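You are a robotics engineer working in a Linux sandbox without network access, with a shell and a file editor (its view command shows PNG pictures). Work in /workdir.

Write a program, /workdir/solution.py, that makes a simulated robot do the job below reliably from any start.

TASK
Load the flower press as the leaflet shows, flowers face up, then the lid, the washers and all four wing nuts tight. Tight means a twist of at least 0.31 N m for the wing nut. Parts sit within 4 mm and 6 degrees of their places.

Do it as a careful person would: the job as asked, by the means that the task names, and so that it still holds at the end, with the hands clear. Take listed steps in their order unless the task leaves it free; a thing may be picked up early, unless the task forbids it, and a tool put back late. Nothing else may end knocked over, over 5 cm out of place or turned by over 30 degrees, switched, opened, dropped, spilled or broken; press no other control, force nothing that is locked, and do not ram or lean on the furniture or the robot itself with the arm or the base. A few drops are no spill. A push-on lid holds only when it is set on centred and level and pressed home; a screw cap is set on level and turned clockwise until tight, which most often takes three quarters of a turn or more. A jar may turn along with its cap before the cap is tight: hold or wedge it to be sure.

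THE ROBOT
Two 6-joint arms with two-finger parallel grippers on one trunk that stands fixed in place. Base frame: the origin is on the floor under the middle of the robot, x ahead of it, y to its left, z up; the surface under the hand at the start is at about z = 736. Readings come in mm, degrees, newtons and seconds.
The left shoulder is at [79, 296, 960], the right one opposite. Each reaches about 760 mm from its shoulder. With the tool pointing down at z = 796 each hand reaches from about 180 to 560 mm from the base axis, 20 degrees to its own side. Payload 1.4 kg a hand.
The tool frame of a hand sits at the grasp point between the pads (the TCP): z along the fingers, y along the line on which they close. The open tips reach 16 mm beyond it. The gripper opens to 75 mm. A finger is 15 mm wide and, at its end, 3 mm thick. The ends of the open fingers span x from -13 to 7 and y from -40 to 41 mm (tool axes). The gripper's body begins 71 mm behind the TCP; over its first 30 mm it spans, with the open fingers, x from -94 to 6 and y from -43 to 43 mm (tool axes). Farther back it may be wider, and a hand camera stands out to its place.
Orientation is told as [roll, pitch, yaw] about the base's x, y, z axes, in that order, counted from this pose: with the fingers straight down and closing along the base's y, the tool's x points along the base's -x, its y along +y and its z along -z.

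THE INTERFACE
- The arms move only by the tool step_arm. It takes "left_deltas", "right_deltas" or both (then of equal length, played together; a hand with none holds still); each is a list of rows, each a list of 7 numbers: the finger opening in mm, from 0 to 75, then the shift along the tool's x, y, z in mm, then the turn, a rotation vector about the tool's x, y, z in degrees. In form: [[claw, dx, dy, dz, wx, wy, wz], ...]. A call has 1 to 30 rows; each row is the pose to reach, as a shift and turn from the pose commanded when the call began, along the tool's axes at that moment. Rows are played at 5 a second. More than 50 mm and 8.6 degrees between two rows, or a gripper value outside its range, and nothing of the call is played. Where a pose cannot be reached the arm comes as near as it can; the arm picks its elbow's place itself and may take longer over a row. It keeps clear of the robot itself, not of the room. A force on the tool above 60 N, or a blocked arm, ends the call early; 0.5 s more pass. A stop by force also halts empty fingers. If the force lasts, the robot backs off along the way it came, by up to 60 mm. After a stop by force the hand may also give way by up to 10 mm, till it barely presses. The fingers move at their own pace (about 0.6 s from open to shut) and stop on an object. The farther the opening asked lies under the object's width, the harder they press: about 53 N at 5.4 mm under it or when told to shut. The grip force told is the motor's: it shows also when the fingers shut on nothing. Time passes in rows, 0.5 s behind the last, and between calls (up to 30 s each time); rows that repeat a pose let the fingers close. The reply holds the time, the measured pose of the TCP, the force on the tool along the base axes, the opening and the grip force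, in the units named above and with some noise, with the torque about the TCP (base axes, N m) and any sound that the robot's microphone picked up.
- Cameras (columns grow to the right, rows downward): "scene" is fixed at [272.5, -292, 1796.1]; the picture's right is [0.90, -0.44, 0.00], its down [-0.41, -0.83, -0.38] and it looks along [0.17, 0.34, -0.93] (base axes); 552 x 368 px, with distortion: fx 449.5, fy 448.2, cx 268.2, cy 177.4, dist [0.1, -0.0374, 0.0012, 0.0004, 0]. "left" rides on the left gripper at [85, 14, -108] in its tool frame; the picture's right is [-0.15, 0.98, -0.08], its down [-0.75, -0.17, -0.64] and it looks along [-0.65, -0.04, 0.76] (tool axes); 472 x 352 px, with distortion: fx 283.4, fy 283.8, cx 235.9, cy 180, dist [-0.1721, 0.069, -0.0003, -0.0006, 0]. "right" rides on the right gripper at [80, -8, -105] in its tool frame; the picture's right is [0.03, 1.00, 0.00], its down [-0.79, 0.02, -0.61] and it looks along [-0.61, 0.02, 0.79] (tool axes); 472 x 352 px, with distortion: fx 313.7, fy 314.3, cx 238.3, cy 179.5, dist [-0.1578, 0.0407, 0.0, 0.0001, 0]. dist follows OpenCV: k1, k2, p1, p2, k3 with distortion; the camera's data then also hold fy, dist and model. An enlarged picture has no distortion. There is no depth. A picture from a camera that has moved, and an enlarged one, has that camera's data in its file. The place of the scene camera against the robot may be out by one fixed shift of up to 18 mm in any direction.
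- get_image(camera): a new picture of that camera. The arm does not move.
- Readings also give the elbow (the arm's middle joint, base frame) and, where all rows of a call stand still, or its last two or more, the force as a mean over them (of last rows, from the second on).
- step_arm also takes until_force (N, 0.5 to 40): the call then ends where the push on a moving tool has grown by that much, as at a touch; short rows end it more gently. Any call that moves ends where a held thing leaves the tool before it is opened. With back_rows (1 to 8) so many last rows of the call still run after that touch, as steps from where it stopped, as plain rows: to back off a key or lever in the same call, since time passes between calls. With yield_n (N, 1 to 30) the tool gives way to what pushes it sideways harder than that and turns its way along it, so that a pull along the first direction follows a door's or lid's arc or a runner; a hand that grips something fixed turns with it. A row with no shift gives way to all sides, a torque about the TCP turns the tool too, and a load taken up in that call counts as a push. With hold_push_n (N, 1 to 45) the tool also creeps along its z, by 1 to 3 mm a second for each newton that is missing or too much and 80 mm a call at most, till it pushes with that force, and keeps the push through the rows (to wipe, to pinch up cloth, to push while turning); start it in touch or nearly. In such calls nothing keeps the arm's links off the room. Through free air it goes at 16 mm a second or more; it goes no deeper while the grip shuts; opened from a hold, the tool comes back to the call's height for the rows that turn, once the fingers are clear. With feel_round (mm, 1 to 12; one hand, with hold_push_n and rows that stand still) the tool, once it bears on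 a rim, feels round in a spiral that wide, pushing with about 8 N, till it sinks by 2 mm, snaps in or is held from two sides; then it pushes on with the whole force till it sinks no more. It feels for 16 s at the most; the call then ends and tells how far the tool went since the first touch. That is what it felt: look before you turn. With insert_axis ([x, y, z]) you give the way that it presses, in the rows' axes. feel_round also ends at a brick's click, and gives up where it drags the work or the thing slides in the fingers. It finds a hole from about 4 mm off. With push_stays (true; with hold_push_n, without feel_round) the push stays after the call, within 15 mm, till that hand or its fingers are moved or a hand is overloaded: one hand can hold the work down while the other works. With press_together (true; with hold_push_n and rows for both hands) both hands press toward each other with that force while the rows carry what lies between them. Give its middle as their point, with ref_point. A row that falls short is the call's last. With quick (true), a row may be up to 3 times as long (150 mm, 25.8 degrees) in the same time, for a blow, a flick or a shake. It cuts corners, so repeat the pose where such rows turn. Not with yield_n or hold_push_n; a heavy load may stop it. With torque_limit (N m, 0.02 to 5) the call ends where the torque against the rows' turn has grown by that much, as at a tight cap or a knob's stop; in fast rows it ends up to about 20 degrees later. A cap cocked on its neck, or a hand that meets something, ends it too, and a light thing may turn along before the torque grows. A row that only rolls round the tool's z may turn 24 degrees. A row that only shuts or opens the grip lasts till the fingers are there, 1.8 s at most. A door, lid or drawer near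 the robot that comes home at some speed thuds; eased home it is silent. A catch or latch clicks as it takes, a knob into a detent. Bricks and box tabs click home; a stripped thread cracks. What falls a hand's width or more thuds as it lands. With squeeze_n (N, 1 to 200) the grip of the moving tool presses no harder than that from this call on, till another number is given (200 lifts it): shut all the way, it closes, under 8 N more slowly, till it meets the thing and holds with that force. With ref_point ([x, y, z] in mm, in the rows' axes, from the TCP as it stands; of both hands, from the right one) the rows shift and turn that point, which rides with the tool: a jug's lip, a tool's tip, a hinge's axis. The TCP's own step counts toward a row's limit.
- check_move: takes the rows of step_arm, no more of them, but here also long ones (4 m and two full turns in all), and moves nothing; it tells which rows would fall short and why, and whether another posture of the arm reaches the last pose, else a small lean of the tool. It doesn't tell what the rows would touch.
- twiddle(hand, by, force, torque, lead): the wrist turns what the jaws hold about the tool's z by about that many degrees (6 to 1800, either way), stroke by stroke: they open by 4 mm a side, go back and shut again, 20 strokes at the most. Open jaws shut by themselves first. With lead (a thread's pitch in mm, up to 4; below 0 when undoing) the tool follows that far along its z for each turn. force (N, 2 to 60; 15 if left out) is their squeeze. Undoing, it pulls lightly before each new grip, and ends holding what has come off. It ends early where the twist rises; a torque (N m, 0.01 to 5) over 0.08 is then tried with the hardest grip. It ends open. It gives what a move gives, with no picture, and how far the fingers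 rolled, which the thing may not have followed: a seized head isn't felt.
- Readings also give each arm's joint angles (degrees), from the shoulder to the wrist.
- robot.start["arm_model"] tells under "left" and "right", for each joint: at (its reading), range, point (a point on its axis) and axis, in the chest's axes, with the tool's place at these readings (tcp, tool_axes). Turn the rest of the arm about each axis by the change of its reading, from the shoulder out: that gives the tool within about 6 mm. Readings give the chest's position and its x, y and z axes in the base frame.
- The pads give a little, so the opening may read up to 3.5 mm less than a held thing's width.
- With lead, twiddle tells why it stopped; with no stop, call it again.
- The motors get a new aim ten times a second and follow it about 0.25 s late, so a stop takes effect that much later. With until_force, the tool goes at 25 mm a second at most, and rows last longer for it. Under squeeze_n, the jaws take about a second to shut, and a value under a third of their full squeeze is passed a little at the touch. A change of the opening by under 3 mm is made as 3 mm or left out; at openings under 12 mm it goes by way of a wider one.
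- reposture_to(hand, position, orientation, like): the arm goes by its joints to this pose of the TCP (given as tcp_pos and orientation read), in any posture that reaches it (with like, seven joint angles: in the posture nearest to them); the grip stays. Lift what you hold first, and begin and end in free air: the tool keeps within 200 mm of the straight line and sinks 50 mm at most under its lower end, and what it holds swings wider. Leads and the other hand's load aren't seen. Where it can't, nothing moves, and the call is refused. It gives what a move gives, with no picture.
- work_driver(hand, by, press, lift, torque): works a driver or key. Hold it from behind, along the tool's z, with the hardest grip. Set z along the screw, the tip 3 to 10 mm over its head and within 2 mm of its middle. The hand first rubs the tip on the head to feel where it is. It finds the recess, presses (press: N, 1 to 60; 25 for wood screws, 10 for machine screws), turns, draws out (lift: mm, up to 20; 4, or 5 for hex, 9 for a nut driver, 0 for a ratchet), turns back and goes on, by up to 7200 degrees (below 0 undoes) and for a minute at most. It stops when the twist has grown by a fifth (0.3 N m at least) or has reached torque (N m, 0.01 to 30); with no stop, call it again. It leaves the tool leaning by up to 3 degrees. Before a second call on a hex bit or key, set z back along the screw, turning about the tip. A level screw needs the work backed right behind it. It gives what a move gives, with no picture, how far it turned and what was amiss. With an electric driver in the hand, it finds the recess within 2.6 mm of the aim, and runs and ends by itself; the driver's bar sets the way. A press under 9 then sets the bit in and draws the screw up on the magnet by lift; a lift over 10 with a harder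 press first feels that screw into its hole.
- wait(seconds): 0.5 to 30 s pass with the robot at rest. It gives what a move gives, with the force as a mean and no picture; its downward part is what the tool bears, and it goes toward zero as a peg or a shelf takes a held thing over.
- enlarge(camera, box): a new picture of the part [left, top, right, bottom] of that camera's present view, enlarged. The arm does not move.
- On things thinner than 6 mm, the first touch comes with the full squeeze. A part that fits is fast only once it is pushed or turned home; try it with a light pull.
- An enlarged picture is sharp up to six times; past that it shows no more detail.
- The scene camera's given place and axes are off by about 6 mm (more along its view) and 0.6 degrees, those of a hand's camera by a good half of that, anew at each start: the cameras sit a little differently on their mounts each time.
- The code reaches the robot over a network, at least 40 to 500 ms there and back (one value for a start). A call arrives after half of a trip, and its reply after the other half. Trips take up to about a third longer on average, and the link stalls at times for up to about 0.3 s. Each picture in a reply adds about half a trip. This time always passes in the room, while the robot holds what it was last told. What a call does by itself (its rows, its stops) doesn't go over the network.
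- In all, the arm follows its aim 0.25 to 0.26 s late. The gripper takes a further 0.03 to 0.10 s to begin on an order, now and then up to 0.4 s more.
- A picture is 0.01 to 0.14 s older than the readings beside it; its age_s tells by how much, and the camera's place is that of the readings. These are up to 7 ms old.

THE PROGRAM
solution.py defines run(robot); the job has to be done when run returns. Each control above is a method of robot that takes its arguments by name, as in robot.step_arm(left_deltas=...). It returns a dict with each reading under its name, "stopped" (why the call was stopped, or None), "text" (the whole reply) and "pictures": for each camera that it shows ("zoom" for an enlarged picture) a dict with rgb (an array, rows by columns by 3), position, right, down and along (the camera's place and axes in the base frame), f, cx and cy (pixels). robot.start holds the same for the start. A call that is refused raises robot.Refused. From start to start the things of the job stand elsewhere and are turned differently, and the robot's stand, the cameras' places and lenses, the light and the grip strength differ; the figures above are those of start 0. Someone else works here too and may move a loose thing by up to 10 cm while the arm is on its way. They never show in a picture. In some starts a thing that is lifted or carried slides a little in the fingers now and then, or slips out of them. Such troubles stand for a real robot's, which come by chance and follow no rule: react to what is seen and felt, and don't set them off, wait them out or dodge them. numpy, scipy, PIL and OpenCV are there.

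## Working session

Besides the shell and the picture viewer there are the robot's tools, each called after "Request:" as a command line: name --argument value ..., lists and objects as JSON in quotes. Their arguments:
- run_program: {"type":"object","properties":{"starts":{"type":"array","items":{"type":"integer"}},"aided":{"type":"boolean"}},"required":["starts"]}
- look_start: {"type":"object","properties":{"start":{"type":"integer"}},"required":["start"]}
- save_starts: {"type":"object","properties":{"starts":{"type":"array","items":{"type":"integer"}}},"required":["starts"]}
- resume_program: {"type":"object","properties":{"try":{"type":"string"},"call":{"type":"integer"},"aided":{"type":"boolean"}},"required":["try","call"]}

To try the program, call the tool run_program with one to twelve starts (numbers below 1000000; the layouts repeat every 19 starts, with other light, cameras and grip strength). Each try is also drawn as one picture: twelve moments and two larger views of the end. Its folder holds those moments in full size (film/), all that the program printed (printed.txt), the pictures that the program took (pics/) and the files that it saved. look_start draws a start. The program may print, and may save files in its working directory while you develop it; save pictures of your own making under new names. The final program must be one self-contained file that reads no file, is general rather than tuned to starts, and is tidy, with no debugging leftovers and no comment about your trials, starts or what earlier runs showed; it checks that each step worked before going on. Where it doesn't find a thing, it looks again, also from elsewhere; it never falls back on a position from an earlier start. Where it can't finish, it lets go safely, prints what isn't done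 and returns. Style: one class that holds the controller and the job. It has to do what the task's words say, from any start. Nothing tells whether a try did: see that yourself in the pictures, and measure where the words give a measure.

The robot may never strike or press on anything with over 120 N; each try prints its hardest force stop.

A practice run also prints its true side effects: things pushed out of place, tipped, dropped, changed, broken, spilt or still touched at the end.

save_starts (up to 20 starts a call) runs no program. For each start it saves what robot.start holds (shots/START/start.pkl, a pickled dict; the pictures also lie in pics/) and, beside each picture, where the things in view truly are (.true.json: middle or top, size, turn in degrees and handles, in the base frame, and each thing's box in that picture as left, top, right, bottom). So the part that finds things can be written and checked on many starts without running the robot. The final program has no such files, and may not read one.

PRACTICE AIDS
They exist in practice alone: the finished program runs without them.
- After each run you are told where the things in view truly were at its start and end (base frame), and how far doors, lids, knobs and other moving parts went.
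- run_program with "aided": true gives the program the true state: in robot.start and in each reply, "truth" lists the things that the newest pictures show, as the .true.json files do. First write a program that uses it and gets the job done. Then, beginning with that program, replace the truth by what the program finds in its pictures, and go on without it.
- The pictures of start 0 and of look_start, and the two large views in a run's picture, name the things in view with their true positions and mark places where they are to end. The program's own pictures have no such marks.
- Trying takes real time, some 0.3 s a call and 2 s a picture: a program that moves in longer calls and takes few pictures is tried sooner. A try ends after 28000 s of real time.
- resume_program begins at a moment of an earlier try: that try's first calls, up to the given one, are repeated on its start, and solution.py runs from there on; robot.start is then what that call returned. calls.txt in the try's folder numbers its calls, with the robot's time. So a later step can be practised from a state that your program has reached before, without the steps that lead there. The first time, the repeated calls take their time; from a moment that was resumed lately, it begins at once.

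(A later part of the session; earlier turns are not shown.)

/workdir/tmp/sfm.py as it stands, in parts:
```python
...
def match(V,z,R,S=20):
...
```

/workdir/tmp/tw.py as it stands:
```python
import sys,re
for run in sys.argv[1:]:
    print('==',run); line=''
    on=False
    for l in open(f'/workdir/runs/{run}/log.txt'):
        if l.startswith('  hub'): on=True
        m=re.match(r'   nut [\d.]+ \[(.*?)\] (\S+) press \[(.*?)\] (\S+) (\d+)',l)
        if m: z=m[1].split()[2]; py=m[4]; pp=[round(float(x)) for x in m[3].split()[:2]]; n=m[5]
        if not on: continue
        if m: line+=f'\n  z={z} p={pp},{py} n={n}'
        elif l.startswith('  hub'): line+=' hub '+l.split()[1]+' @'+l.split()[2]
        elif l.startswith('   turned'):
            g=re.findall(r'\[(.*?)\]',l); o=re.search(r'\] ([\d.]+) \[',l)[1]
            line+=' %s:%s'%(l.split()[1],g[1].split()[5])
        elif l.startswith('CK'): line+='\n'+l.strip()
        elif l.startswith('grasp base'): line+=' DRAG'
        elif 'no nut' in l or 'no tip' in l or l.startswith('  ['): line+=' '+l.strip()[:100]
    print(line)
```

Request:
run_program --starts '[1,2,3,5,6,7,9,11,12,15]' --aided true

```text
start 1: the program ran to its end; ended at 848 s after 474 calls; force stops 0; side effects: none; picture: runs/030_start1/film.png
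truly, at the start (base frame, mm): flower press base middle [532.0, 10.0, 779.0], turned 71.0 degrees; spacer card middle [418.0, 201.0, 761.0], turned 89.0 degrees; daisy blotter middle [564.0, 184.0, 761.0], turned 84.0 degrees; spacer card middle [639.0, 179.0, 761.0], turned 81.0 degrees; pansy blotter middle [505.0, 333.0, 761.0], turned -80.0 degrees; spacer card middle [492.0, 185.0, 761.0], turned 83.0 degrees; fern blotter middle [660.0, 317.0, 761.0], turned -108.0 degrees; spacer card middle [582.0, 323.0, 761.0], turned 80.0 degrees; flower press lid middle [537.0, -191.0, 777.0], turned -175.0 degrees; wing nut middle [414.0, -185.0, 757.0], turned -9.0 degrees; wing nut middle [413.0, -219.0, 757.0], turned 76.0 degrees; wing nut middle [394.0, -299.0, 753.0], turned -128.0 degrees; wing nut middle [474.0, -358.0, 757.0], turned 167.0 degrees; iron middle [283.0, 756.0, 958.0], turned -88.0 degrees; blotter tray middle [537.0, 258.0, 752.0], turned -96.0 degrees
truly, at the end (base frame, mm): flower press base middle [321.0, 86.0, 779.0], turned -79.0 degrees; spacer card middle [418.0, 201.0, 761.0], turned 89.0 degrees; daisy blotter middle [564.0, 184.0, 761.0], turned 84.0 degrees; spacer card middle [639.0, 179.0, 761.0], turned 81.0 degrees; pansy blotter middle [505.0, 333.0, 761.0], turned -80.0 degrees; spacer card middle [492.0, 185.0, 761.0], turned 83.0 degrees; fern blotter middle [660.0, 317.0, 761.0], turned -108.0 degrees; spacer card middle [582.0, 323.0, 761.0], turned 80.0 degrees; flower press lid middle [537.0, -191.0, 777.0], turned -175.0 degrees; thick washer middle [540.0, -315.0, 760.0], turned 107.0 degrees; wing nut middle [414.0, -185.0, 757.0], turned -9.0 degrees; wing nut middle [413.0, -219.0, 757.0], turned 76.0 degrees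; wing nut middle [357.0, 44.0, 809.0], turned -155.0 degrees; wing nut middle [474.0, -358.0, 757.0], turned 167.0 degrees; blotter tray middle [537.0, 258.0, 752.0], turned -96.0 degrees; wing nut tray middle [530.0, -233.0, 752.0], turned -74.0 degrees

start 2: the program ran to its end; ended at 235 s after 119 calls; force stops 0; side effects: none; picture: runs/030_start2/film.png
truly, at the start (base frame, mm): flower press base middle [502.0, 67.0, 776.0], turned -108.0 degrees; spacer card middle [503.0, 394.0, 754.0], turned 80.0 degrees; daisy blotter middle [540.0, 239.0, 754.0], turned 87.0 degrees; spacer card middle [613.0, 220.0, 754.0], turned -96.0 degrees; pansy blotter middle [470.0, 255.0, 754.0], turned 91.0 degrees; spacer card middle [575.0, 378.0, 754.0], turned -95.0 degrees; fern blotter middle [396.0, 272.0, 754.0], turned 85.0 degrees; spacer card middle [648.0, 362.0, 754.0], turned 78.0 degrees; flower press lid middle [539.0, -144.0, 771.0], turned 139.0 degrees; thick washer middle [494.0, -204.0, 753.0], turned -106.0 degrees; thick washer middle [476.0, -257.0, 753.0], turned 46.0 degrees; wing nut middle [394.0, -76.0, 744.0], turned 87.0 degrees; wing nut middle [390.0, -237.0, 748.0], turned 158.0 degrees; wing nut middle [353.0, -148.0, 744.0], turned -26.0 degrees; wing nut middle [406.0, -212.0, 751.0], turned 140.0 degrees; wing nut tray middle [514.0, -179.0, 745.0], turned -106.0 degrees
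truly, at the end (base frame, mm): flower press base middle [502.0, 67.0, 776.0], turned -108.0 degrees; spacer card middle [503.0, 394.0, 754.0], turned 80.0 degrees; daisy blotter middle [540.0, 239.0, 754.0], turned 87.0 degrees; spacer card middle [613.0, 220.0, 754.0], turned -96.0 degrees; pansy blotter middle [470.0, 255.0, 754.0], turned 91.0 degrees; spacer card middle [575.0, 378.0, 754.0], turned -95.0 degrees; fern blotter middle [396.0, 272.0, 754.0], turned 85.0 degrees; spacer card middle [648.0, 362.0, 754.0], turned 78.0 degrees; flower press lid middle [539.0, -144.0, 771.0], turned 139.0 degrees; thick washer middle [494.0, -204.0, 753.0], turned -106.0 degrees; thick washer middle [476.0, -257.0, 753.0], turned 46.0 degrees; wing nut middle [394.0, -76.0, 744.0], turned 87.0 degrees; wing nut middle [390.0, -237.0, 748.0], turned 158.0 degrees; wing nut middle [353.0, -148.0, 744.0], turned -26.0 degrees; wing nut middle [406.0, -212.0, 751.0], turned 140.0 degrees; wing nut tray middle [514.0, -179.0, 745.0], turned -106.0 degrees

start 3: the program ran to its end; ended at 774 s after 415 calls; force stops 0; side effects: none; picture: runs/030_start3/film.png
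truly, at the start (base frame, mm): flower press base middle [521.0, 100.0, 777.0], turned 5.0 degrees; spacer card middle [536.0, 461.0, 758.0], turned 101.0 degrees; daisy blotter middle [394.0, 290.0, 758.0], turned -81.0 degrees; spacer card middle [628.0, 320.0, 758.0], turned -79.0 degrees; fern blotter middle [472.0, 303.0, 758.0], turned 88.0 degrees; spacer card middle [462.0, 447.0, 758.0], turned -78.0 degrees; pansy blotter middle [549.0, 307.0, 758.0], turned -73.0 degrees; spacer card middle [610.0, 466.0, 758.0], turned 91.0 degrees; flower press lid middle [587.0, -119.0, 773.0], turned 45.0 degrees; thick washer middle [523.0, -71.0, 757.0], turned 112.0 degrees; thick washer middle [568.0, -241.0, 757.0], turned 96.0 degrees; wing nut middle [381.0, -16.0, 751.0], turned -101.0 degrees; wing nut middle [326.0, -132.0, 751.0], turned 116.0 degrees; wing nut middle [475.0, -233.0, 754.0], turned -54.0 degrees; wing nut middle [497.0, -265.0, 754.0], turned 54.0 degrees; blotter tray middle [504.0, 379.0, 749.0], turned -84.0 degrees
truly, at the end (base frame, mm): flower press base middle [352.0, 24.0, 777.0], turned -74.0 degrees; spacer card middle [536.0, 461.0, 758.0], turned 101.0 degrees; daisy blotter middle [394.0, 290.0, 758.0], turned -81.0 degrees; spacer card middle [628.0, 320.0, 758.0], turned -79.0 degrees; fern blotter middle [472.0, 303.0, 758.0], turned 88.0 degrees; spacer card middle [462.0, 447.0, 758.0], turned -78.0 degrees; pansy blotter middle [549.0, 307.0, 758.0], turned -73.0 degrees; spacer card middle [610.0, 466.0, 758.0], turned 91.0 degrees; flower press lid middle [587.0, -209.0, 773.0], turned 69.0 degrees; thick washer middle [509.0, -192.0, 757.0], turned 137.0 degrees; thick washer middle [620.0, -327.0, 757.0],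 turned 121.0 degrees; wing nut middle [312.0, 65.0, 808.0], turned 117.0 degrees; wing nut middle [260.0, -66.0, 751.0], turned 127.0 degrees; wing nut middle [534.0, -360.0, 754.0], turned -29.0 degrees; wing nut middle [567.0, -379.0, 754.0], turned 79.0 degrees; blotter tray middle [504.0, 379.0, 749.0], turned -84.0 degrees

start 5: the program ran to its end; ended at 598 s after 364 calls; force stops 0; side effects: none; picture: runs/030_start5/film.png
truly, at the start (base frame, mm): flower press base middle [514.0, 19.0, 778.0], turned -158.0 degrees; spacer card middle [510.0, 232.0, 760.0], turned -86.0 degrees; daisy blotter middle [664.0, 246.0, 760.0], turned 96.0 degrees; spacer card middle [570.0, 378.0, 760.0], turned 89.0 degrees; pansy blotter middle [491.0, 372.0, 760.0], turned -84.0 degrees; spacer card middle [593.0, 242.0, 760.0], turned 98.0 degrees; fern blotter middle [438.0, 223.0, 760.0], turned 84.0 degrees; spacer card middle [645.0, 394.0, 760.0], turned 100.0 degrees; flower press lid middle [640.0, -186.0, 773.0], turned 98.0 degrees; thick washer middle [547.0, -109.0, 759.0], turned -75.0 degrees; thick washer middle [558.0, -158.0, 759.0], turned -81.0 degrees; thick washer middle [567.0, -214.0, 759.0], turned 101.0 degrees; thick washer middle [574.0, -264.0, 759.0], turned 84.0 degrees; wing nut middle [454.0, 87.0, 752.0], turned -82.0 degrees; wing nut middle [478.0, -201.0, 756.0], turned 68.0 degrees; wing nut middle [406.0, -181.0, 752.0], turned 177.0 degrees
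truly, at the end (base frame, mm): flower press base middle [345.0, -12.0, 778.0], turned 66.0 degrees; spacer card middle [510.0, 232.0, 760.0], turned -86.0 degrees; daisy blotter middle [664.0, 246.0, 760.0], turned 96.0 degrees; spacer card middle [570.0, 378.0, 760.0], turned 89.0 degrees; pansy blotter middle [491.0, 372.0, 760.0], turned -84.0 degrees; spacer card middle [593.0, 242.0, 760.0], turned 98.0 degrees; fern blotter middle [438.0, 223.0, 760.0], turned 84.0 degrees; spacer card middle [645.0, 394.0, 760.0], turned 100.0 degrees; flower press lid middle [641.0, -218.0, 773.0], turned 113.0 degrees; thick washer middle [532.0, -167.0, 759.0], turned -60.0 degrees; thick washer middle [554.0, -211.0, 759.0], turned -66.0 degrees; thick washer middle [577.0, -263.0, 759.0], turned 116.0 degrees; thick washer middle [597.0, -310.0, 759.0], turned 99.0 degrees; wing nut middle [340.0, 43.0, 808.0], turned -134.0 degrees; wing nut middle [488.0, -273.0, 756.0], turned 83.0 degrees; wing nut middle [405.0, -182.0, 752.0], turned 172.0 degrees

start 6: the program ran to its end; ended at 563 s after 313 calls; force stops 0; side effects: none; picture: runs/030_start6/film.png
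truly, at the start (base frame, mm): flower press base middle [523.0, 34.0, 778.0], turned 130.0 degrees; spacer card middle [420.0, 225.0, 758.0], turned 78.0 degrees; daisy blotter middle [499.0, 221.0, 758.0], turned -88.0 degrees; spacer card middle [573.0, 217.0, 758.0], turned -81.0 degrees; pansy blotter middle [649.0, 209.0, 758.0], turned -66.0 degrees; spacer card middle [505.0, 366.0, 758.0], turned -96.0 degrees; fern blotter middle [655.0, 358.0, 758.0], turned -102.0 degrees; spacer card middle [579.0, 362.0, 758.0], turned -107.0 degrees; flower press lid middle [529.0, -264.0, 774.0], turned 52.0 degrees; thick washer middle [485.0, -143.0, 757.0], turned -97.0 degrees; thick washer middle [486.0, -199.0, 757.0], turned -77.0 degrees; wing nut middle [352.0, 188.0, 751.0], turned 27.0 degrees; wing nut middle [318.0, -256.0, 751.0], turned 131.0 degrees; wing nut middle [392.0, -241.0, 755.0], turned -50.0 degrees; wing nut middle [415.0, -282.0, 755.0], turned -31.0 degrees; iron middle [373.0, 812.0, 956.0], turned -95.0 degrees
truly, at the end (base frame, mm): flower press base middle [373.0, 0.0, 778.0], turned -70.0 degrees; spacer card middle [420.0, 225.0, 758.0], turned 78.0 degrees; daisy blotter middle [499.0, 221.0, 758.0], turned -88.0 degrees; spacer card middle [573.0, 217.0, 758.0], turned -81.0 degrees; pansy blotter middle [649.0, 209.0, 758.0], turned -66.0 degrees; spacer card middle [505.0, 366.0, 758.0], turned -96.0 degrees; fern blotter middle [655.0, 358.0, 758.0], turned -102.0 degrees; spacer card middle [579.0, 362.0, 758.0], turned -107.0 degrees; flower press lid middle [529.0, -290.0, 774.0], turned 56.0 degrees; thick washer middle [478.0, -172.0, 757.0], turned -94.0 degrees; wing nut middle [352.0, 188.0, 751.0], turned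 27.0 degrees; wing nut middle [330.0, 38.0, 808.0], turned 0.0 degrees; wing nut middle [392.0, -276.0, 755.0], turned -47.0 degrees; blotter tray middle [541.0, 291.0, 749.0], turned -95.0 degrees; wing nut tray middle [496.0, -255.0, 749.0], turned -86.0 degrees; iron middle [373.0, 812.0, 956.0], turned -95.0 degrees

start 7: the program ran to its end; ended at 171 s after 107 calls; force stops 0; side effects: none; picture: runs/030_start7/film.png
truly, at the start (base frame, mm): flower press base middle [550.0, -29.0, 772.0], turned -172.0 degrees; spacer card middle [544.0, 323.0, 750.0], turned 92.0 degrees; daisy blotter middle [627.0, 328.0, 750.0], turned -92.0 degrees; spacer card middle [624.0, 175.0, 750.0], turned 102.0 degrees; pansy blotter middle [388.0, 174.0, 750.0], turned 96.0 degrees; spacer card middle [471.0, 320.0, 750.0], turned 98.0 degrees; fern blotter middle [549.0, 174.0, 750.0], turned -75.0 degrees; spacer card middle [469.0, 178.0, 750.0], turned 105.0 degrees; flower press lid middle [625.0, -170.0, 764.0], turned 116.0 degrees; thick washer middle [533.0, -156.0, 749.0], turned -67.0 degrees; thick washer middle [553.0, -212.0, 749.0], turned -73.0 degrees; thick washer middle [570.0, -269.0, 749.0], turned 97.0 degrees; thick washer middle [586.0, -319.0, 749.0], turned -79.0 degrees; wing nut middle [367.0, -112.0, 743.0], turned -9.0 degrees; wing nut middle [352.0, -293.0, 743.0], turned 158.0 degrees; wing nut middle [462.0, -236.0, 747.0], turned 49.0 degrees
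truly, at the end (base frame, mm): flower press base middle [550.0, -29.0, 772.0], turned -172.0 degrees; spacer card middle [544.0, 323.0, 750.0], turned 92.0 degrees; daisy blotter middle [627.0, 328.0, 750.0], turned -92.0 degrees; spacer card middle [624.0, 175.0, 750.0], turned 102.0 degrees; pansy blotter middle [388.0, 174.0, 750.0], turned 96.0 degrees; spacer card middle [471.0, 320.0, 750.0], turned 98.0 degrees; fern blotter middle [549.0, 174.0, 750.0], turned -75.0 degrees; spacer card middle [469.0, 178.0, 750.0], turned 105.0 degrees; flower press lid middle [625.0, -170.0, 764.0], turned 116.0 degrees; thick washer middle [533.0, -156.0, 749.0], turned -67.0 degrees; thick washer middle [553.0, -212.0, 749.0], turned -73.0 degrees; thick washer middle [570.0, -269.0, 749.0], turned 97.0 degrees; wing nut middle [367.0, -112.0, 743.0], turned -9.0 degrees; wing nut middle [352.0, -293.0, 743.0], turned 158.0 degrees; wing nut middle [462.0, -236.0, 747.0], turned 49.0 degrees; wing nut middle [504.0, -359.0, 747.0], turned -124.0 degrees

start 9: the program ran to its end; ended at 837 s after 468 calls; force stops 0; side effects: none; picture: runs/030_start9/film.png
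truly, at the start (base frame, mm): flower press base middle [551.0, 95.0, 779.0], turned -169.0 degrees; spacer card middle [412.0, 228.0, 759.0], turned -87.0 degrees; daisy blotter middle [643.0, 247.0, 759.0], turned 93.0 degrees; spacer card middle [630.0, 392.0, 759.0], turned -95.0 degrees; fern blotter middle [490.0, 235.0, 759.0], turned -87.0 degrees; spacer card middle [482.0, 381.0, 759.0], turned -99.0 degrees; pansy blotter middle [556.0, 384.0, 759.0], turned -84.0 degrees; spacer card middle [568.0, 246.0, 759.0], turned 99.0 degrees; flower press lid middle [589.0, -135.0, 775.0], turned 157.0 degrees; thick washer middle [527.0, -176.0, 759.0], turned -79.0 degrees; thick washer middle [537.0, -224.0, 759.0], turned 99.0 degrees; thick washer middle [549.0, -276.0, 759.0], turned 78.0 degrees; wing nut middle [351.0, -30.0, 752.0], turned -4.0 degrees; wing nut middle [413.0, -287.0, 752.0], turned -100.0 degrees; wing nut middle [326.0, -179.0, 752.0], turned 27.0 degrees; wing nut middle [476.0, -288.0, 756.0], turned 51.0 degrees
truly, at the end (base frame, mm): flower press base middle [356.0, 2.0, 779.0], turned -69.0 degrees; spacer card middle [412.0, 228.0, 759.0], turned -87.0 degrees; daisy blotter middle [643.0, 247.0, 759.0], turned 93.0 degrees; spacer card middle [630.0, 392.0, 759.0], turned -95.0 degrees; fern blotter middle [490.0, 235.0, 759.0], turned -87.0 degrees; spacer card middle [482.0, 381.0, 759.0], turned -99.0 degrees; pansy blotter middle [556.0, 384.0, 759.0], turned -84.0 degrees; spacer card middle [568.0, 246.0, 759.0], turned 99.0 degrees; flower press lid middle [584.0, -154.0, 775.0], turned 163.0 degrees; thick washer middle [527.0, -202.0, 759.0], turned -71.0 degrees; thick washer middle [543.0, -249.0, 759.0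], turned 106.0 degrees; thick washer middle [560.0, -299.0, 759.0], turned 86.0 degrees; wing nut middle [339.0, -375.0, 752.0], turned 1.0 degrees; wing nut middle [413.0, -287.0, 752.0], turned -100.0 degrees; wing nut middle [400.0, -34.0, 809.0], turned 72.0 degrees; wing nut tray middle [547.0, -226.0, 751.0], turned -71.0 degrees

start 11: the program ran to its end; ended at 980 s after 497 calls; force stops 0; side effects: none; picture: runs/030_start11/film.png
truly, at the start (base frame, mm): flower press base middle [498.0, 190.0, 780.0], turned -157.0 degrees; spacer card middle [351.0, 377.0, 762.0], turned -85.0 degrees; daisy blotter middle [427.0, 522.0, 762.0], turned 91.0 degrees; spacer card middle [584.0, 383.0, 762.0], turned 83.0 degrees; pansy blotter middle [579.0, 520.0, 762.0], turned -94.0 degrees; spacer card middle [433.0, 377.0, 762.0], turned 100.0 degrees; fern blotter middle [505.0, 526.0, 762.0], turned 94.0 degrees; spacer card middle [511.0, 381.0, 762.0], turned 91.0 degrees; flower press lid middle [571.0, -53.0, 777.0], turned 62.0 degrees; thick washer middle [527.0, 3.0, 761.0], turned 86.0 degrees; thick washer middle [522.0, -50.0, 761.0], turned 82.0 degrees; thick washer middle [522.0, -110.0, 761.0], turned 74.0 degrees; thick washer middle [519.0, -161.0, 761.0], turned 80.0 degrees; wing nut middle [435.0, -10.0, 758.0], turned -112.0 degrees; wing nut middle [469.0, -234.0, 754.0], turned 81.0 degrees; wing nut middle [328.0, -192.0, 754.0], turned 24.0 degrees
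truly, at the end (base frame, mm): flower press base middle [314.0, 112.0, 780.0], turned 79.0 degrees; spacer card middle [356.0, 345.0, 762.0], turned -83.0 degrees; daisy blotter middle [426.0, 493.0, 762.0], turned 93.0 degrees; spacer card middle [588.0, 360.0, 762.0], turned 85.0 degrees; pansy blotter middle [578.0, 496.0, 762.0], turned -92.0 degrees; spacer card middle [437.0, 348.0, 762.0], turned 102.0 degrees; fern blotter middle [504.0, 499.0, 762.0], turned 96.0 degrees; spacer card middle [514.0, 355.0, 762.0], turned 93.0 degrees; flower press lid middle [571.0, -53.0, 777.0], turned 62.0 degrees; thick washer middle [527.0, 3.0, 761.0], turned 86.0 degrees; thick washer middle [522.0, -50.0, 761.0], turned 82.0 degrees; thick washer middle [522.0, -110.0, 761.0], turned 74.0 degrees; thick washer middle [519.0, -161.0, 761.0], turned 80.0 degrees; wing nut middle [435.0, -10.0, 758.0], turned -112.0 degrees; wing nut middle [469.0, -234.0, 754.0], turned 81.0 degrees; wing nut middle [332.0, 60.0, 809.0], turned 24.0 degrees

start 12: the program ran to its end; ended at 230 s after 124 calls; force stops 0; side effects: none; picture: runs/030_start12/film.png
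truly, at the start (base frame, mm): flower press base middle [525.0, 169.0, 776.0], turned 153.0 degrees; spacer card middle [441.0, 357.0, 755.0], turned 101.0 degrees; daisy blotter middle [649.0, 492.0, 755.0], turned 90.0 degrees; spacer card middle [658.0, 352.0, 755.0], turned -75.0 degrees; pansy blotter middle [513.0, 353.0, 755.0], turned 94.0 degrees; spacer card middle [508.0, 497.0, 755.0], turned -83.0 degrees; fern blotter middle [579.0, 355.0, 755.0], turned 93.0 degrees; spacer card middle [583.0, 495.0, 755.0], turned -91.0 degrees; flower press lid middle [586.0, -76.0, 770.0], turned -117.0 degrees; thick washer middle [525.0, -1.0, 753.0], turned 89.0 degrees; thick washer middle [523.0, -57.0, 753.0], turned 100.0 degrees; thick washer middle [529.0, -179.0, 753.0], turned -83.0 degrees; wing nut middle [367.0, 35.0, 747.0], turned 135.0 degrees; wing nut middle [394.0, -138.0, 747.0], turned 43.0 degrees; wing nut middle [290.0, -215.0, 747.0], turned 103.0 degrees; wing nut middle [438.0, -191.0, 751.0], turned -21.0 degrees
truly, at the end (base frame, mm): flower press base middle [525.0, 169.0, 776.0], turned 153.0 degrees; spacer card middle [441.0, 357.0, 755.0], turned 101.0 degrees; daisy blotter middle [649.0, 492.0, 755.0], turned 90.0 degrees; spacer card middle [658.0, 352.0, 755.0], turned -75.0 degrees; pansy blotter middle [513.0, 353.0, 755.0], turned 94.0 degrees; spacer card middle [508.0, 497.0, 755.0], turned -83.0 degrees; fern blotter middle [579.0, 355.0, 755.0], turned 93.0 degrees; spacer card middle [583.0, 495.0, 755.0], turned -91.0 degrees; flower press lid middle [586.0, -76.0, 770.0], turned -117.0 degrees; thick washer middle [525.0, -1.0, 753.0], turned 89.0 degrees; thick washer middle [523.0, -57.0, 753.0], turned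 100.0 degrees; wing nut middle [367.0, 35.0, 747.0], turned 135.0 degrees; wing nut middle [394.0, -138.0, 747.0], turned 43.0 degrees; wing nut middle [290.0, -215.0, 747.0], turned 103.0 degrees; wing nut middle [438.0, -191.0, 751.0], turned -21.0 degrees; leaflet middle [814.0, 190.0, 871.0], turned -90.0 degrees

start 15: the program ran to its end; ended at 758 s after 423 calls; force stops 0; side effects: none; picture: runs/030_start15/film.png
truly, at the start (base frame, mm): flower press base middle [547.0, 93.0, 770.0], turned -109.0 degrees; spacer card middle [511.0, 290.0, 750.0], turned 81.0 degrees; daisy blotter middle [518.0, 435.0, 750.0], turned -101.0 degrees; spacer card middle [665.0, 282.0, 750.0], turned 98.0 degrees; fern blotter middle [440.0, 295.0, 750.0], turned 80.0 degrees; spacer card middle [666.0, 424.0, 750.0], turned 78.0 degrees; pansy blotter middle [584.0, 289.0, 750.0], turned 93.0 degrees; spacer card middle [590.0, 429.0, 750.0], turned 86.0 degrees; flower press lid middle [646.0, -157.0, 764.0], turned -80.0 degrees; thick washer middle [564.0, -62.0, 749.0], turned 85.0 degrees; thick washer middle [556.0, -115.0, 749.0], turned 83.0 degrees; thick washer middle [545.0, -178.0, 749.0], turned -97.0 degrees; thick washer middle [536.0, -231.0, 749.0], turned -105.0 degrees; wing nut middle [363.0, -35.0, 743.0], turned 131.0 degrees; wing nut middle [387.0, -292.0, 743.0], turned -121.0 degrees; wing nut middle [475.0, -145.0, 747.0], turned 52.0 degrees
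truly, at the end (base frame, mm): flower press base middle [348.0, -16.0, 770.0], turned 112.0 degrees; spacer card middle [511.0, 290.0, 750.0], turned 81.0 degrees; daisy blotter middle [518.0, 435.0, 750.0], turned -101.0 degrees; spacer card middle [665.0, 282.0, 750.0], turned 98.0 degrees; fern blotter middle [440.0, 295.0, 750.0], turned 80.0 degrees; spacer card middle [666.0, 424.0, 750.0], turned 78.0 degrees; pansy blotter middle [584.0, 289.0, 750.0], turned 93.0 degrees; spacer card middle [590.0, 429.0, 750.0], turned 86.0 degrees; flower press lid middle [646.0, -157.0, 764.0], turned -80.0 degrees; thick washer middle [564.0, -62.0, 749.0], turned 85.0 degrees; thick washer middle [556.0, -115.0, 749.0], turned 83.0 degrees; thick washer middle [536.0, -231.0, 749.0], turned -105.0 degrees; wing nut middle [393.0, -52.0, 800.0], turned -94.0 degrees; wing nut middle [387.0, -292.0, 743.0], turned -121.0 degrees; wing nut middle [475.0, -145.0, 747.0], turned 52.0 degrees; wing nut middle [450.0, -206.0, 747.0], turned 110.0 degrees
```

```bash
cd /workdir; for k in 1 2 3 5 6 7 9 11 12 15; do echo "== $k"; grep -E 'VARIANT|^CK|Error' runs/030_start$k/log.txt | tr '\n' ' '; echo; done; tail -8 runs/030_start2/log.txt; python3 tmp/tw.py 030_start5 030_start6 030_start15 | cut -c1-200 | head -90
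```

```text
== 1
VARIANT 20 0 CK arr 165 t=302 real=293 CK nut 199 t=344 real=346     raise RuntimeError("the press could not be slid within reach") RuntimeError: the press could not be slid within reach 
== 2
VARIANT 20 0 IndexError: list index out of range 
== 3
VARIANT 12 1 CK arr 136 t=267 real=273 CK nut 178 t=317 real=332 CK end 415 t=774 real=918 
== 5
VARIANT 20 1 CK arr 130 t=233 real=250 CK nut 162 t=272 real=295 CK end 364 t=598 real=706 
== 6
VARIANT 30 1 CK arr 97 t=193 real=173 CK nut 135 t=243 real=229 CK end 313 t=563 real=611 
== 7
VARIANT 30 1 IndexError: list index out of range 
== 9
VARIANT 12 1 CK arr 132 t=266 real=268 CK nut 173 t=317 real=330 CK end 468 t=836 real=945 
== 11
VARIANT 12 0 CK arr 215 t=435 real=442 CK nut 249 t=484 real=502     raise RuntimeError("the press could not be slid within reach") RuntimeError: the press could not be slid within reach 
== 12
VARIANT 20 1 IndexError: list index out of range 
== 15
VARIANT 30 0 CK arr 127 t=241 real=228 CK nut 162 t=286 real=287 CK end 423 t=758 real=862 
Traceback (most recent call last):
  File "solution.py", line 39, in run
    try: s.go(F,k//3%2)
         ~~~~^^^^^^^^^^
  File "solution.py", line 14, in go
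    s.press=s.loose('base')[0]
            ~~~~~~~~~~~~~~~^^^
IndexError: list index out of range
== 030_start5
 hub 12.0 @129 -51:0.03 -75:0.05
  z=65.46 p=[345, -13],54.1 n=175 hub 12.0 @106 -74:0.02 -75:0.05
  z=64.97 p=[345, -13],54.1 n=185 hub 12.0 @106 -74:0.04 -75:0.04
  z=64.39 p=[346, -14],53.9 n=195 hub 12.0 @106 -74:0.02 -75:0.
  z=63.89 p=[346, -14],53.6 n=205 hub 12.0 @107 -73:0.06 -75:0.04
  z=63.43 p=[346, -14],53.7 n=215 hub 12.4 @107 -73:0.07 -75:0.
  z=62.85 p=[346, -14],53.7 n=225 hub 12.0 @106 -74:0.06 -75:0.01
  z=62.29 p=[346, -14],53.6 n=235 hub 12.0 @106 -74:0.07 -75:-0.01
  z=61.77 p=[346, -14],53.4 n=246 hub 12.0 @106 -74:0.06 -75:0.01
  z=61.33 p=[347, -14],53.5 n=256 hub 12.0 @105 -75:0.11 -75:0.05
  z=60.87 p=[347, -15],53.4 n=268 hub 12.0 @106 -74:0.09 -75:0.02
  z=60.3 p=[347, -15],53.2 n=278 hub 12.4 @107 -73:0.06 -75:0.06
  z=59.73 p=[347, -15],53.2 n=289 hub 12.0 @106 46:0.18 5:0.41 -10:0.27 -41:0.35 -63:0.4 -75:0.18 DRAG
  z=59.38 p=[363, -4],-70.0 n=342
  z=59.73 p=[362, -3],-69.8 n=345 hub 11.6 @91 31:0.97 23:1.03 15:1.09
  z=59.67 p=[352, -13],-114.4 n=360
  z=59.58 p=[351, -11],-114.3 n=363
CK end 364 t=598 real=706
== 030_start6
 hub 12.5 @100 -78:0.06
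  z=64.44 p=[350, -9],55.4 n=148 hub 12.2 @103 -77:0.06 -78:0.07
  z=63.99 p=[350, -9],55.1 n=158 hub 12.5 @104 -76:0.07 -78:0.05
  z=63.45 p=[350, -10],54.7 n=169 hub 12.2 @103 -77:0.09 -78:0.1
  z=62.91 p=[349, -10],54.3 n=179 hub 12.2 @104 -76:0.13 -78:0.03
  z=62.14 p=[349, -10],54.2 n=190 hub 12.5 @104 -76:0.03 -78:0.05
  z=61.67 p=[350, -10],53.9 n=201 hub 12.2 @102 -78:0.03 -78:0.04
  z=61.33 p=[349, -10],53.8 n=211 hub 12.5 @104 -76:0.07 -78:0.11
  z=60.87 p=[350, -11],53.8 n=222 hub 12.5 @104 -76:0.02 -78:0.03
  z=60.35 p=[350, -11],53.5 n=233 hub 12.5 @102 -78:0.07 -78:0.
  z=59.84 p=[349, -11],53.5 n=244 hub 12.5 @103 43:0.08 -9:0.04 -65:0.38 -78:0.45
  z=59.4 p=[365, -16],39.5 n=261 hub 12.5 @109 49:0.74 41:0.41 25:0.47 DRAG
  z=59.49 p=[369, 5],-69.5 n=309
  z=59.53 p=[369, 6],-69.7 n=312
CK end 313 t=563 real=611
== 030_start15
 hub 12.2 @-48 -158:0.04
  z=65.71 p=[344, -3],57.0 n=177 hub 12.4 @23 -157:0.11 -158:0.08
  z=65.28 p=[344, -3],57.2 n=188 hub 12.4 @24 -156:0.08 -158:0.06
  z=64.63 p=[344, -3],57.2 n=199 hub 12.4 @24 -156:0.07 -158:0.08
  z=64.03 p=[344, -3],57.2 n=210 hub 12.4 @24 -156:0.1 -158:0.07
  z=63.7 p=[345, -2],57.5 n=222 hub 12.6 @24 -156:0.03 -158:0.11
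  z=63.21 p=[344, -1],57.8 n=235 hub 12.4 @25 -155:0.09 -158:0.1
  z=62.64 p=[344, -2],57.7 n=248 hub 12.4 @24 -156:0.07 -158:0.04
  z=62.14 p=[344, -1],58.0 n=259 hub 12.4 @24 -156:0.08 -158:0.07
  z=61.71 p=[344, -1],57.9 n=271 hub 12.2 @24 -156:0.09 -158:0.07
  z=61.26 p=[344, -1],57.9 n=282 hub 12.2 @24 -156:0.05 -158:0.09
  z=60.62 p=[344, -1],57.9 n=293 hub 12.4 @24 -156:0.07 -158:0.03
  z=60.22 p=[345, -1],58.0 n=304 hub 12.2 @23 -157:0.27 -158:0.31
  z=59.61 p=[344, -1],57.7 n=315
  z=59.7 p=[344, -1],57.9 n=318 hub 12.4 @44 -16:0.49 -24:0.46 -33:0.35 -55:0.39 -73:0.39 -91:0.38 -109:0.37 -129:0.33 -153:0.26 -158:0.15 DRAG no nut 0.35 no nut 0.35 no nut 0.37 no nut 0.36 no nut 0
CK end 423 t=758 real=862
```

```bash
cd /workdir && grep -A60 'CK nut' runs/030_start5/log.txt | cut -c1-260 | head -70
```

```text
CK nut 162 t=272 real=295
   nut 0.94 [-52.4  -28.8   65.98] 74.7 press [345.44 -13.41 743.95] 54.0 165
  hub 12.0 129 167
   bear 20 True [-1.21 -0.34 -1.78 -0.04  0.36 -0.  ] [ 1.4   1.9  18.7  -0.02  0.04  0.  ] 12.0
   turned -51 [-0.74  1.08  2.14  0.23  0.67 -0.6 ] 12.0 [-1.2   0.9  17.9   0.08 -0.12  0.03] [250.87 431.02]
   turned -75 [-0.35  2.3   2.15  0.4   0.59 -0.32] 12.0 [-1.2  -0.3  17.9  -0.02 -0.1   0.05] [250.86 431.02]
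   bear 0 True [0.12 1.7  1.24 0.54 0.02 0.01] [-0.2  -0.2   2.8  -0.02 -0.07 -0.01] 12.0
   nut 0.95 [-52.2  -28.77  65.46] -128.3 press [345.23 -12.88 743.83] 54.1 175
  hub 12.0 106 177
   bear 20 True [-1.04 -0.02 -1.67  0.01  0.34 -0.06] [-1.2  -0.3  16.7   0.01 -0.02 -0.01] 12.0
   turned -74 [-0.22  3.57  1.88  0.74  0.55 -0.01] 12.0 [-2.5  -1.3  19.    0.1  -0.09  0.02] [250.86 431.02]
   turned -75 [-0.5   3.05  1.61  1.01  0.2  -0.49] 12.0 [ 0.1  -0.6  19.8   0.12 -0.25  0.05] [250.86 431.02]
   bear 0 True [ 0.23  1.49  1.38  0.43  0.05 -0.  ] [-0.4   0.3   2.1   0.   -0.21 -0.02] 12.0
   nut 0.94 [-52.15 -28.73  64.97] -128.0 press [345.3  -13.41 743.67] 54.1 185
  hub 12.0 106 187
   bear 20 True [-0.48 -0.03 -1.59 -0.02  0.19 -0.  ] [ 1.6   0.7  18.8  -0.01  0.19 -0.02] 12.0
   turned -74 [ 0.07  3.07  2.77  0.81  0.45 -0.35] 12.0 [-1.7  -1.   18.3  -0.01 -0.14  0.04] [250.86 431.02]
   turned -75 [-0.2   3.08  2.74  0.85  0.39 -0.47] 12.0 [-1.   -1.2  16.5   0.07 -0.21  0.04] [250.86 431.02]
   bear 0 True [0.21 1.77 1.55 0.56 0.   0.  ] [ 0.9  -0.3   2.7   0.   -0.14 -0.01] 12.0
   nut 0.94 [-52.11 -28.72  64.39] -127.8 press [345.65 -13.82 743.61] 53.9 195
  hub 12.0 106 197
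   bear 20 True [-0.72  0.38 -1.87  0.02  0.27  0.02] [ 1.5   0.4  18.6  -0.04  0.05  0.06] 12.0
   turned -74 [-0.38  3.15  2.38  0.72  0.63 -0.76] 12.0 [-2.3  -0.3  18.3   0.05 -0.38  0.02] [250.86 431.02]
   turned -75 [-0.68  3.12  2.41  0.8   0.51 -0.53] 12.0 [-1.9   0.   17.1   0.1  -0.32  0.  ] [250.86 431.02]
   bear 0 True [0.   1.73 1.53 0.56 0.04 0.  ] [ 0.1   0.5   3.4  -0.04 -0.2  -0.01] 12.0
   nut 0.93 [-52.23 -28.67  63.89] -127.1 press [346.26 -14.12 743.5 ] 53.6 205
  hub 12.0 107 207
   bear 20 True [-0.74  0.18 -1.41  0.05  0.27 -0.02] [ 2.4   1.   17.1  -0.05  0.09 -0.01] 12.0
   turned -73 [ 0.12  2.26  2.29  0.68  0.34 -0.41] 12.0 [ 0.   -1.3  19.4   0.14 -0.2   0.06] [250.86 431.02]
   turned -75 [-0.26  2.3   2.08  0.72  0.29 -0.8 ] 12.0 [-0.1   0.1  18.5   0.   -0.31  0.04] [250.86 431.02]
   bear 0 True [-0.02  1.66  1.45  0.52  0.09  0.01] [-1.    1.7   1.4  -0.04 -0.26 -0.06] 12.0
   nut 0.94 [-52.17 -28.66  63.43] -127.0 press [345.96 -14.21 743.33] 53.7 215
  hub 12.4 107 217
   bear 20 True [-0.89  0.12 -1.82  0.05  0.31 -0.  ] [ 1.4   1.4  18.2  -0.03  0.07 -0.03] 12.4
   turned -73 [-0.15  2.46  2.94  0.61  0.37 -0.57] 12.4 [-1.9   0.3  19.2   0.03 -0.3   0.07] [250.86 431.02]
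   turned -75 [-0.84  2.38  2.76  0.66  0.31 -0.62] 12.4 [ 0.1   0.4  17.9   0.07 -0.3   0.  ] [250.86 431.02]
   bear 0 True [0.12 1.4  1.33 0.43 0.04 0.02] [-0.3   0.1   3.1  -0.04 -0.24 -0.03] 12.4
   nut 0.94 [-52.17 -28.69  62.85] -127.3 press [346.14 -14.17 743.57] 53.7 225
  hub 12.0 106 227
   bear 20 True [-0.86  0.22 -1.88  0.07  0.31 -0.  ] [ 1.9   0.8  17.3  -0.01  0.13  0.  ] 12.0
   turned -74 [-0.52  2.66  2.19  0.58  0.6  -0.48] 12.0 [-2.4  -0.4  17.9  -0.05 -0.12  0.06] [250.86 431.02]
   turned -75 [-0.64  2.51  1.98  0.71  0.47 -0.45] 12.0 [-0.7   0.2  17.6   0.04 -0.29  0.01] [250.86 431.02]
   bear 0 True [-0.09  1.71  1.54  0.56  0.07  0.01] [ 0.4   1.5   2.2  -0.01 -0.17 -0.04] 12.0
   nut 0.94 [-52.21 -28.6   62.29] -127.2 press [346.13 -14.02 743.5 ] 53.6 235
  hub 12.0 106 238
   bear 20 True [-0.64  0.13 -1.83  0.05  0.23  0.01] [ 1.8   0.3  18.5  -0.04  0.15 -0.02] 12.0
   turned -74 [ 0.11  3.24  2.69  0.89  0.56 -0.68] 12.0 [-2.3  -1.3  18.2   0.14 -0.33  0.07] [250.86 431.02]
   turned -75 [-0.52  3.22  2.72  0.96  0.45 -0.6 ] 12.0 [-0.1   0.4  17.9   0.09 -0.33 -0.01] [250.86 431.02]
   bear 0 True [-0.11  1.71  1.61  0.57  0.06  0.  ] [-0.1   0.9   2.   -0.01 -0.23 -0.01] 12.0
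   nut 0.95 [-52.17 -28.63  61.77] -127.5 press [346.19 -14.1  743.62] 53.4 246
  hub 12.0 106 248
   bear 20 True [-0.84 -0.09 -1.54 -0.03  0.3   0.01] [ 1.3   1.2  17.8  -0.02  0.03  0.01] 12.0
   turned -74 [-0.04  2.95  2.33  0.52  0.57  0.07] 12.0 [-1.3  -0.4  18.2  -0.26  0.19  0.06] [250.86 431.02]
   turned -75 [-0.51  2.81  2.15  0.7   0.28 -0.32] 12.0 [-0.4  -0.1  19.3   0.08 -0.26  0.01] [250.86 431.02]
   bear 0 True [ 0.15  1.41  1.34  0.44  0.01 -0.  ] [-0.1   0.5   2.4  -0.01 -0.19 -0.06] 12.0
   nut 0.94 [-52.22 -28.62  61.33] -128.1 press [346.66 -14.43 743.63] 53.5 256
  hub 12.0 105 260
   bear 20 True [-0.66  0.11 -1.43  0.02  0.25 -0.  ] [ 0.8   0.9  16.9  -0.05  0.04 -0.02] 12.0
   turned -75 [-0.78  3.97  1.69  0.91  0.66 -0.66] 12.0 [-0.1  -0.3  19.8  -0.06 -0.17  0.11] [250.86 431.02]
   turned -75 [-0.98  3.55  1.61  1.17  0.26 -0.75] 12.0 [ 0.9   1.5  20.1  -0.08 -0.21  0.05] [250.86 431.02]
   bear 0 True [ 0.05  1.38  1.19  0.42  0.06 -0.  ] [-1.   -0.8   2.7  -0.04 -0.12 -0.06] 12.0
```

```bash
cd /workdir && cat > tmp/a9.py <<'EOF'
import sys,re,ast
import numpy as np
wrap=lambda a,p=360:(a+p/2)%p-p/2
for run in sys.argv[1:]:
    print('==',run,open(f'runs/{run}/log.txt').readline().strip()); pb=pn=None; tot=0; line=''
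    for l in open(f'runs/{run}/log.txt'):
        m=re.match(r'   nut [\d.]+ \[(.*?)\] (\S+) press',l)
        if m: z=m[1].split()[2]
        if l.startswith('  hub'): head=f'\n z={z} hub {l.split()[1]} @{l.split()[2]}'
        if l.startswith('grasp base'): pb=None
        if l.startswith('   turned'):
            g=re.findall(r'\[(.*?)\]',l); yaw=l.split()[1]; f=np.array(g[1].split(),float); e=np.array(g[0].split(),float)
        if l.startswith('      T'):
            T=ast.literal_eval(l[8:])
            if len(T)<2: continue
            b,n=T[0][1],T[1][1]; rel=n-b
            dn=wrap(rel-pn) if pn is not None else 0; tot+=dn
            line+=head+f' | {yaw}: {f[5]:.2f} F{f[2]:.0f} nut{tot:.0f} base{0 if pb is None else wrap(b-pb):.0f} e{np.hypot(*e[:2]):.0f}'; head=''; pb,pn=b,rel
    print(line)
EOF
python3 tmp/a9.py 030_start{1,3,5,6,9,11,15} | cut -c1-520
```

```text
== 030_start1 VARIANT 20 0

 z=60.02 hub 12.1 @23 | -37: 0.03 F19 nut0 base0 e1 | -94: 0.08 F18 nut-57 base0 e2 | -146: 0.08 F18 nut-108 base-1 e2 | -158: 0.08 F17 nut-121 base1 e3
 z=59.44 hub 12.1 @23 | -37: 0.16 F19 nut-161 base-18 e3 | -80: 0.09 F17 nut-163 base-41 e9 | -131: 0.10 F17 nut-169 base-43 e14 | -158: 0.09 F18 nut-169 base-25 e16
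== 030_start3 VARIANT 12 1

 z=60.19 hub 11.8 @107 | 47: 0.06 F12 nut0 base0 e1 | -7: 0.08 F9 nut-53 base0 e1 | -59: 0.09 F12 nut-105 base0 e2 | -74: 0.08 F12 nut-121 base0 e3
 z=59.66 hub 12.2 @106 | 46: 0.34 F12 nut-158 base0 e1 | 23: 0.09 F10 nut-161 base-21 e5 | -27: 0.16 F10 nut-162 base-50 e11 | -70: 0.23 F13 nut-162 base-43 e16 | -74: 0.09 F13 nut-162 base-5 e17
== 030_start5 VARIANT 20 1

 z=59.73 hub 12.0 @106 | 46: 0.18 F18 nut0 base0 e1 | 5: 0.41 F18 nut-16 base-20 e5 | -10: 0.27 F17 nut-16 base-5 e6 | -41: 0.35 F18 nut-16 base-28 e11 | -63: 0.40 F21 nut-16 base-22 e15 | -75: 0.18 F20 nut-16 base-14 e17
 z=59.73 hub 11.6 @91 | 31: 0.97 F16 nut-16 base0 e15 | 23: 1.03 F18 nut-16 base-8 e20 | 15: 1.09 F17 nut-16 base-7 e23
== 030_start6 VARIANT 30 1

 z=59.84 hub 12.5 @103 | 43: 0.08 F27 nut0 base0 e1 | -9: 0.04 F26 nut-52 base0 e1 | -65: 0.38 F26 nut-101 base-4 e6 | -78: 0.45 F24 nut-101 base-10 e8
 z=59.4 hub 12.5 @109 | 49: 0.74 F29 nut-101 base-35 e2 | 41: 0.41 F27 nut-101 base-10 e3 | 25: 0.47 F26 nut-101 base-15 e5
== 030_start9 VARIANT 12 1

 z=60.16 hub 12.4 @110 | 50: 0.08 F10 nut0 base0 e0 | -2: 0.06 F11 nut-51 base0 e1 | -56: 0.10 F11 nut-106 base0 e2 | -71: 0.06 F10 nut-121 base0 e2
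 z=59.73 hub 12.5 @109 | 49: 0.00 F10 nut-181 base0 e1 | -11: 0.28 F11 nut-212 base-25 e4 | -41: 0.31 F12 nut-215 base-25 e9 | -67: 0.35 F12 nut-218 base-23 e13 | -71: 0.34 F11 nut-218 base-4 e12
 z=59.44 hub 12.4 @71 | 11: 0.07 F12 nut-218 base0 e5 | -42: 0.08 F10 nut-218 base-52 e10 | -61: 0.05 F10 nut-218 base-19 e9
== 030_start11 VARIANT 12 0

 z=59.99 hub 12.2 @21 | -39: 0.03 F11 nut0 base0 e1 | -96: 0.00 F11 nut-57 base0 e1 | -156: 0.07 F10 nut-117 base0 e2 | -158: 0.04 F10 nut-119 base0 e2
 z=59.39 hub 12.2 @24 | -36: 0.11 F11 nut-148 base-29 e2 | -84: 0.08 F11 nut-149 base-47 e6 | -136: 0.08 F10 nut-149 base-51 e9 | -159: 0.11 F10 nut-148 base-23 e7
== 030_start15 VARIANT 30 0

 z=59.7 hub 12.4 @44 | -16: 0.49 F22 nut0 base0 e6 | -24: 0.46 F20 nut-1 base-9 e8 | -33: 0.35 F20 nut0 base-11 e10 | -55: 0.39 F19 nut0 base-21 e13 | -73: 0.39 F18 nut0 base-17 e16 | -91: 0.38 F17 nut0 base-17 e19 | -109: 0.37 F17 nut-1 base-19 e22 | -129: 0.33 F15 nut0 base-21 e27 | -153: 0.26 F15 nut-1 base-25 e34 | -158: 0.15 F15 nut0 base-6 e40
```

```bash
cd /workdir && python3 tmp/tw.py 030_start9 030_start11 | cut -c1-150 | head -48; python3 tmp/a9.py 029_start{0,9,10,11} | cut -c1-420; grep -h '      T' runs/030_start9/log.txt | tail -2;  grep -h '      T' runs/029_start9/log.txt | sed -n '1,30p' | cut -c1-120
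```

```text
== 030_start9
 hub 12.5 @84 -71:0.05
  z=66.51 p=[335, -12],54.4 n=185 hub 12.4 @110 -70:0.08 -71:0.02
  z=66.04 p=[336, -13],53.9 n=197 hub 12.4 @110 -70:0.07 -71:0.03
  z=65.48 p=[336, -13],53.9 n=209 hub 12.2 @110 -70:0.07 -71:0.08
  z=65.03 p=[336, -13],53.9 n=219 hub 12.2 @110 -70:0.03 -71:0.07
  z=64.35 p=[336, -13],53.8 n=229 hub 12.1 @111 -69:0.06 -71:0.02
  z=63.97 p=[336, -13],53.5 n=239 hub 12.2 @111 -69:0.04 -71:0.02
  z=63.31 p=[336, -13],53.3 n=250 hub 12.4 @110 -70:0.04 -71:0.03
  z=62.81 p=[336, -14],53.2 n=261 hub 12.5 @109 -71:0.05 -71:0.03
  z=62.09 p=[336, -14],53.1 n=272 hub 12.2 @109 -71:0.04 -71:0.04
  z=61.66 p=[336, -14],53.0 n=283 hub 12.6 @110 -70:0.06 -71:0.06
  z=61.26 p=[336, -14],52.5 n=294 hub 12.5 @109 -71:0.07 -71:0.01
  z=60.85 p=[336, -14],52.2 n=306 hub 12.2 @109 -71:0.05
  z=60.16 p=[336, -15],52.1 n=317 hub 12.4 @110 50:0.08 -2:0.06 -56:0.1 -71:0.06
  z=59.73 p=[336, -15],51.9 n=334 hub 12.5 @109 49:0. -11:0.28 -41:0.31 -67:0.35 -71:0.34 DRAG
  z=59.38 p=[361, -5],-70.0 n=382
  z=59.44 p=[361, -3],-69.8 n=385 hub 12.4 @71 11:0.07 -42:0.08 -61:0.05 DRAG no nut 0.33 no nut 0.33 no nut 0.34 no nut 0.34 no nut 0.33
CK end 468 t=836 real=945
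== 030_start11
 hub 12.2 @-52 -158:0.1
  z=64.4 p=[316, -4],55.0 n=263 hub 12.2 @22 -158:0.08 -158:0.05
  z=64.01 p=[316, -4],54.4 n=274 hub 12.0 @24 -156:0.09 -158:0.04
  z=63.57 p=[316, -4],54.3 n=284 hub 12.2 @25 -155:0.04 -158:0.05
  z=63.17 p=[316, -4],53.6 n=294 hub 12.3 @22 -158:0.08
  z=62.42 p=[314, -3],52.6 n=304 hub 12.2 @24 -156:0.12 -158:0.07
  z=61.96 p=[313, -4],52.0 n=316 hub 12.2 @22 -158:0.06
  z=61.61 p=[313, -4],51.4 n=328 hub 12.0 @24 -156:0.1 -158:0.07
  z=61.26 p=[312, -4],50.8 n=338 hub 12.0 @21 -158:0.08
  z=60.69 p=[313, -4],50.5 n=349 hub 12.0 @24 -156:0.08 -158:0.
  z=59.99 p=[311, -5],49.8 n=359 hub 12.2 @21 -39:0.03 -96:0. -156:0.07 -158:0.04
  z=59.39 p=[312, -4],49.8 n=375 hub 12.2 @24 -36:0.11 -84:0.08 -136:0.08 -159:0.11 DRAG DRAG DRAG DRAG DRAG DRAG
== 029_start0 CK STEP calibrate 5 t=8 real=5
      T [([253.0, 12.0, 780.0], 1.0), ([303.0, 41.0, 809.0], 142.0)]
      T [([248.0, 32.0, 780.0], -18.0), ([305.0, 43.0, 809.0], 123.0)]
      T [([362.0, 6.0, 805.0], -70.0), ([318.0, 42.0, 809.0], 27.0)] 0.0
      T [([362.0, 6.0, 805.0], -70.0), ([319.0, 42.0, 809.0], 22.0)] 0.0
      T [([362.0, 6.0, 805.0], -70.0), ([318.0, 42.0, 809.0], -22.0)] -0.0
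      T [([362.0, 6.0, 805.0], -70.0), ([319.0, 43.0, 809.0], -59.0)] -0.0
      T [([362.0, 6.0, 805.0], -70.0), ([319.0, 43.0, 809.0], -94.0)] -0.0
      T [([362.0, 6.0, 805.0], -71.0), ([319.0, 43.0, 809.0], -124.0)] -0.13
      T [([362.0, 6.0, 805.0], -71.0), ([319.0, 43.0, 808.0], -151.0)] -0.13
      T [([362.0, 6.0, 805.0], -71.0), ([319.0, 43.0, 808.0], -156.0)] -0.13
      T [([368.0, 2.0, 806.0], -78.0), ([330.0, 44.0, 809.0], 173.0)] -0.0
      T [([368.0, 3.0, 806.0], -78.0), ([329.0, 44.0, 809.0], 148.0)] -0.2
      T [([368.0, 2.0, 806.0], -78.0), ([330.0, 44.0, 809.0], 123.0)] -0.2
      T [([369.0, 2.0, 806.0], -79.0), ([332.0, 45.0, 809.0], 106.0)] -0.2
      T [([369.0, -1.0, 808.0], -83.0), ([334.0, 44.0, 809.0], 102.0)] -0.3
      T [([358.0, 4.0, 805.0], -71.0), ([367.0, 59.0, 809.0], 164.0)] -0.0
      T [([359.0, 3.0, 805.0], -71.0), ([369.0, 59.0, 809.0], 121.0)] -0.0
      T [([358.0, 3.0, 805.0], -72.0), ([368.0, 58.0, 809.0], 77.0)] -0.0
      T [([357.0, 3.0, 805.0], -72.0), ([368.0, 58.0, 809.0], 36.0)] -0.0
      T [([357.0, 2.0, 805.0], -72.0), ([368.0, 57.0, 809.0], 30.0)] -0.0
      T [([359.0, 3.0, 805.0], -74.0), ([371.0, 58.0, 809.0], -2.0)] -0.0
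      T [([359.0, 3.0, 805.0], -75.0), ([372.0, 57.0, 808.0], -32.0)] -0.14
      T [([360.0, 3.0, 805.0], -76.0), ([374.0, 57.0, 809.0], -61.0)] -0.14Traceback (most recent call last):
  File "/workdir/tmp/a9.py", line 14, in <module>
    T=ast.literal_eval(l[8:])
    node_or_string = parse(node_or_string.lstrip(" \t"), mode='eval')
    return compile(source, filename, mode, flags,
                   _feature_version=feature_version, optimize=optimize)
  File "<unknown>", line 1
    [([345.0, -9.0, 800.0], -82.0), ([367.0, 46.0, 804.0], -125.0)] 0.0
                                                                    ^^^
SyntaxError: invalid syntax
```

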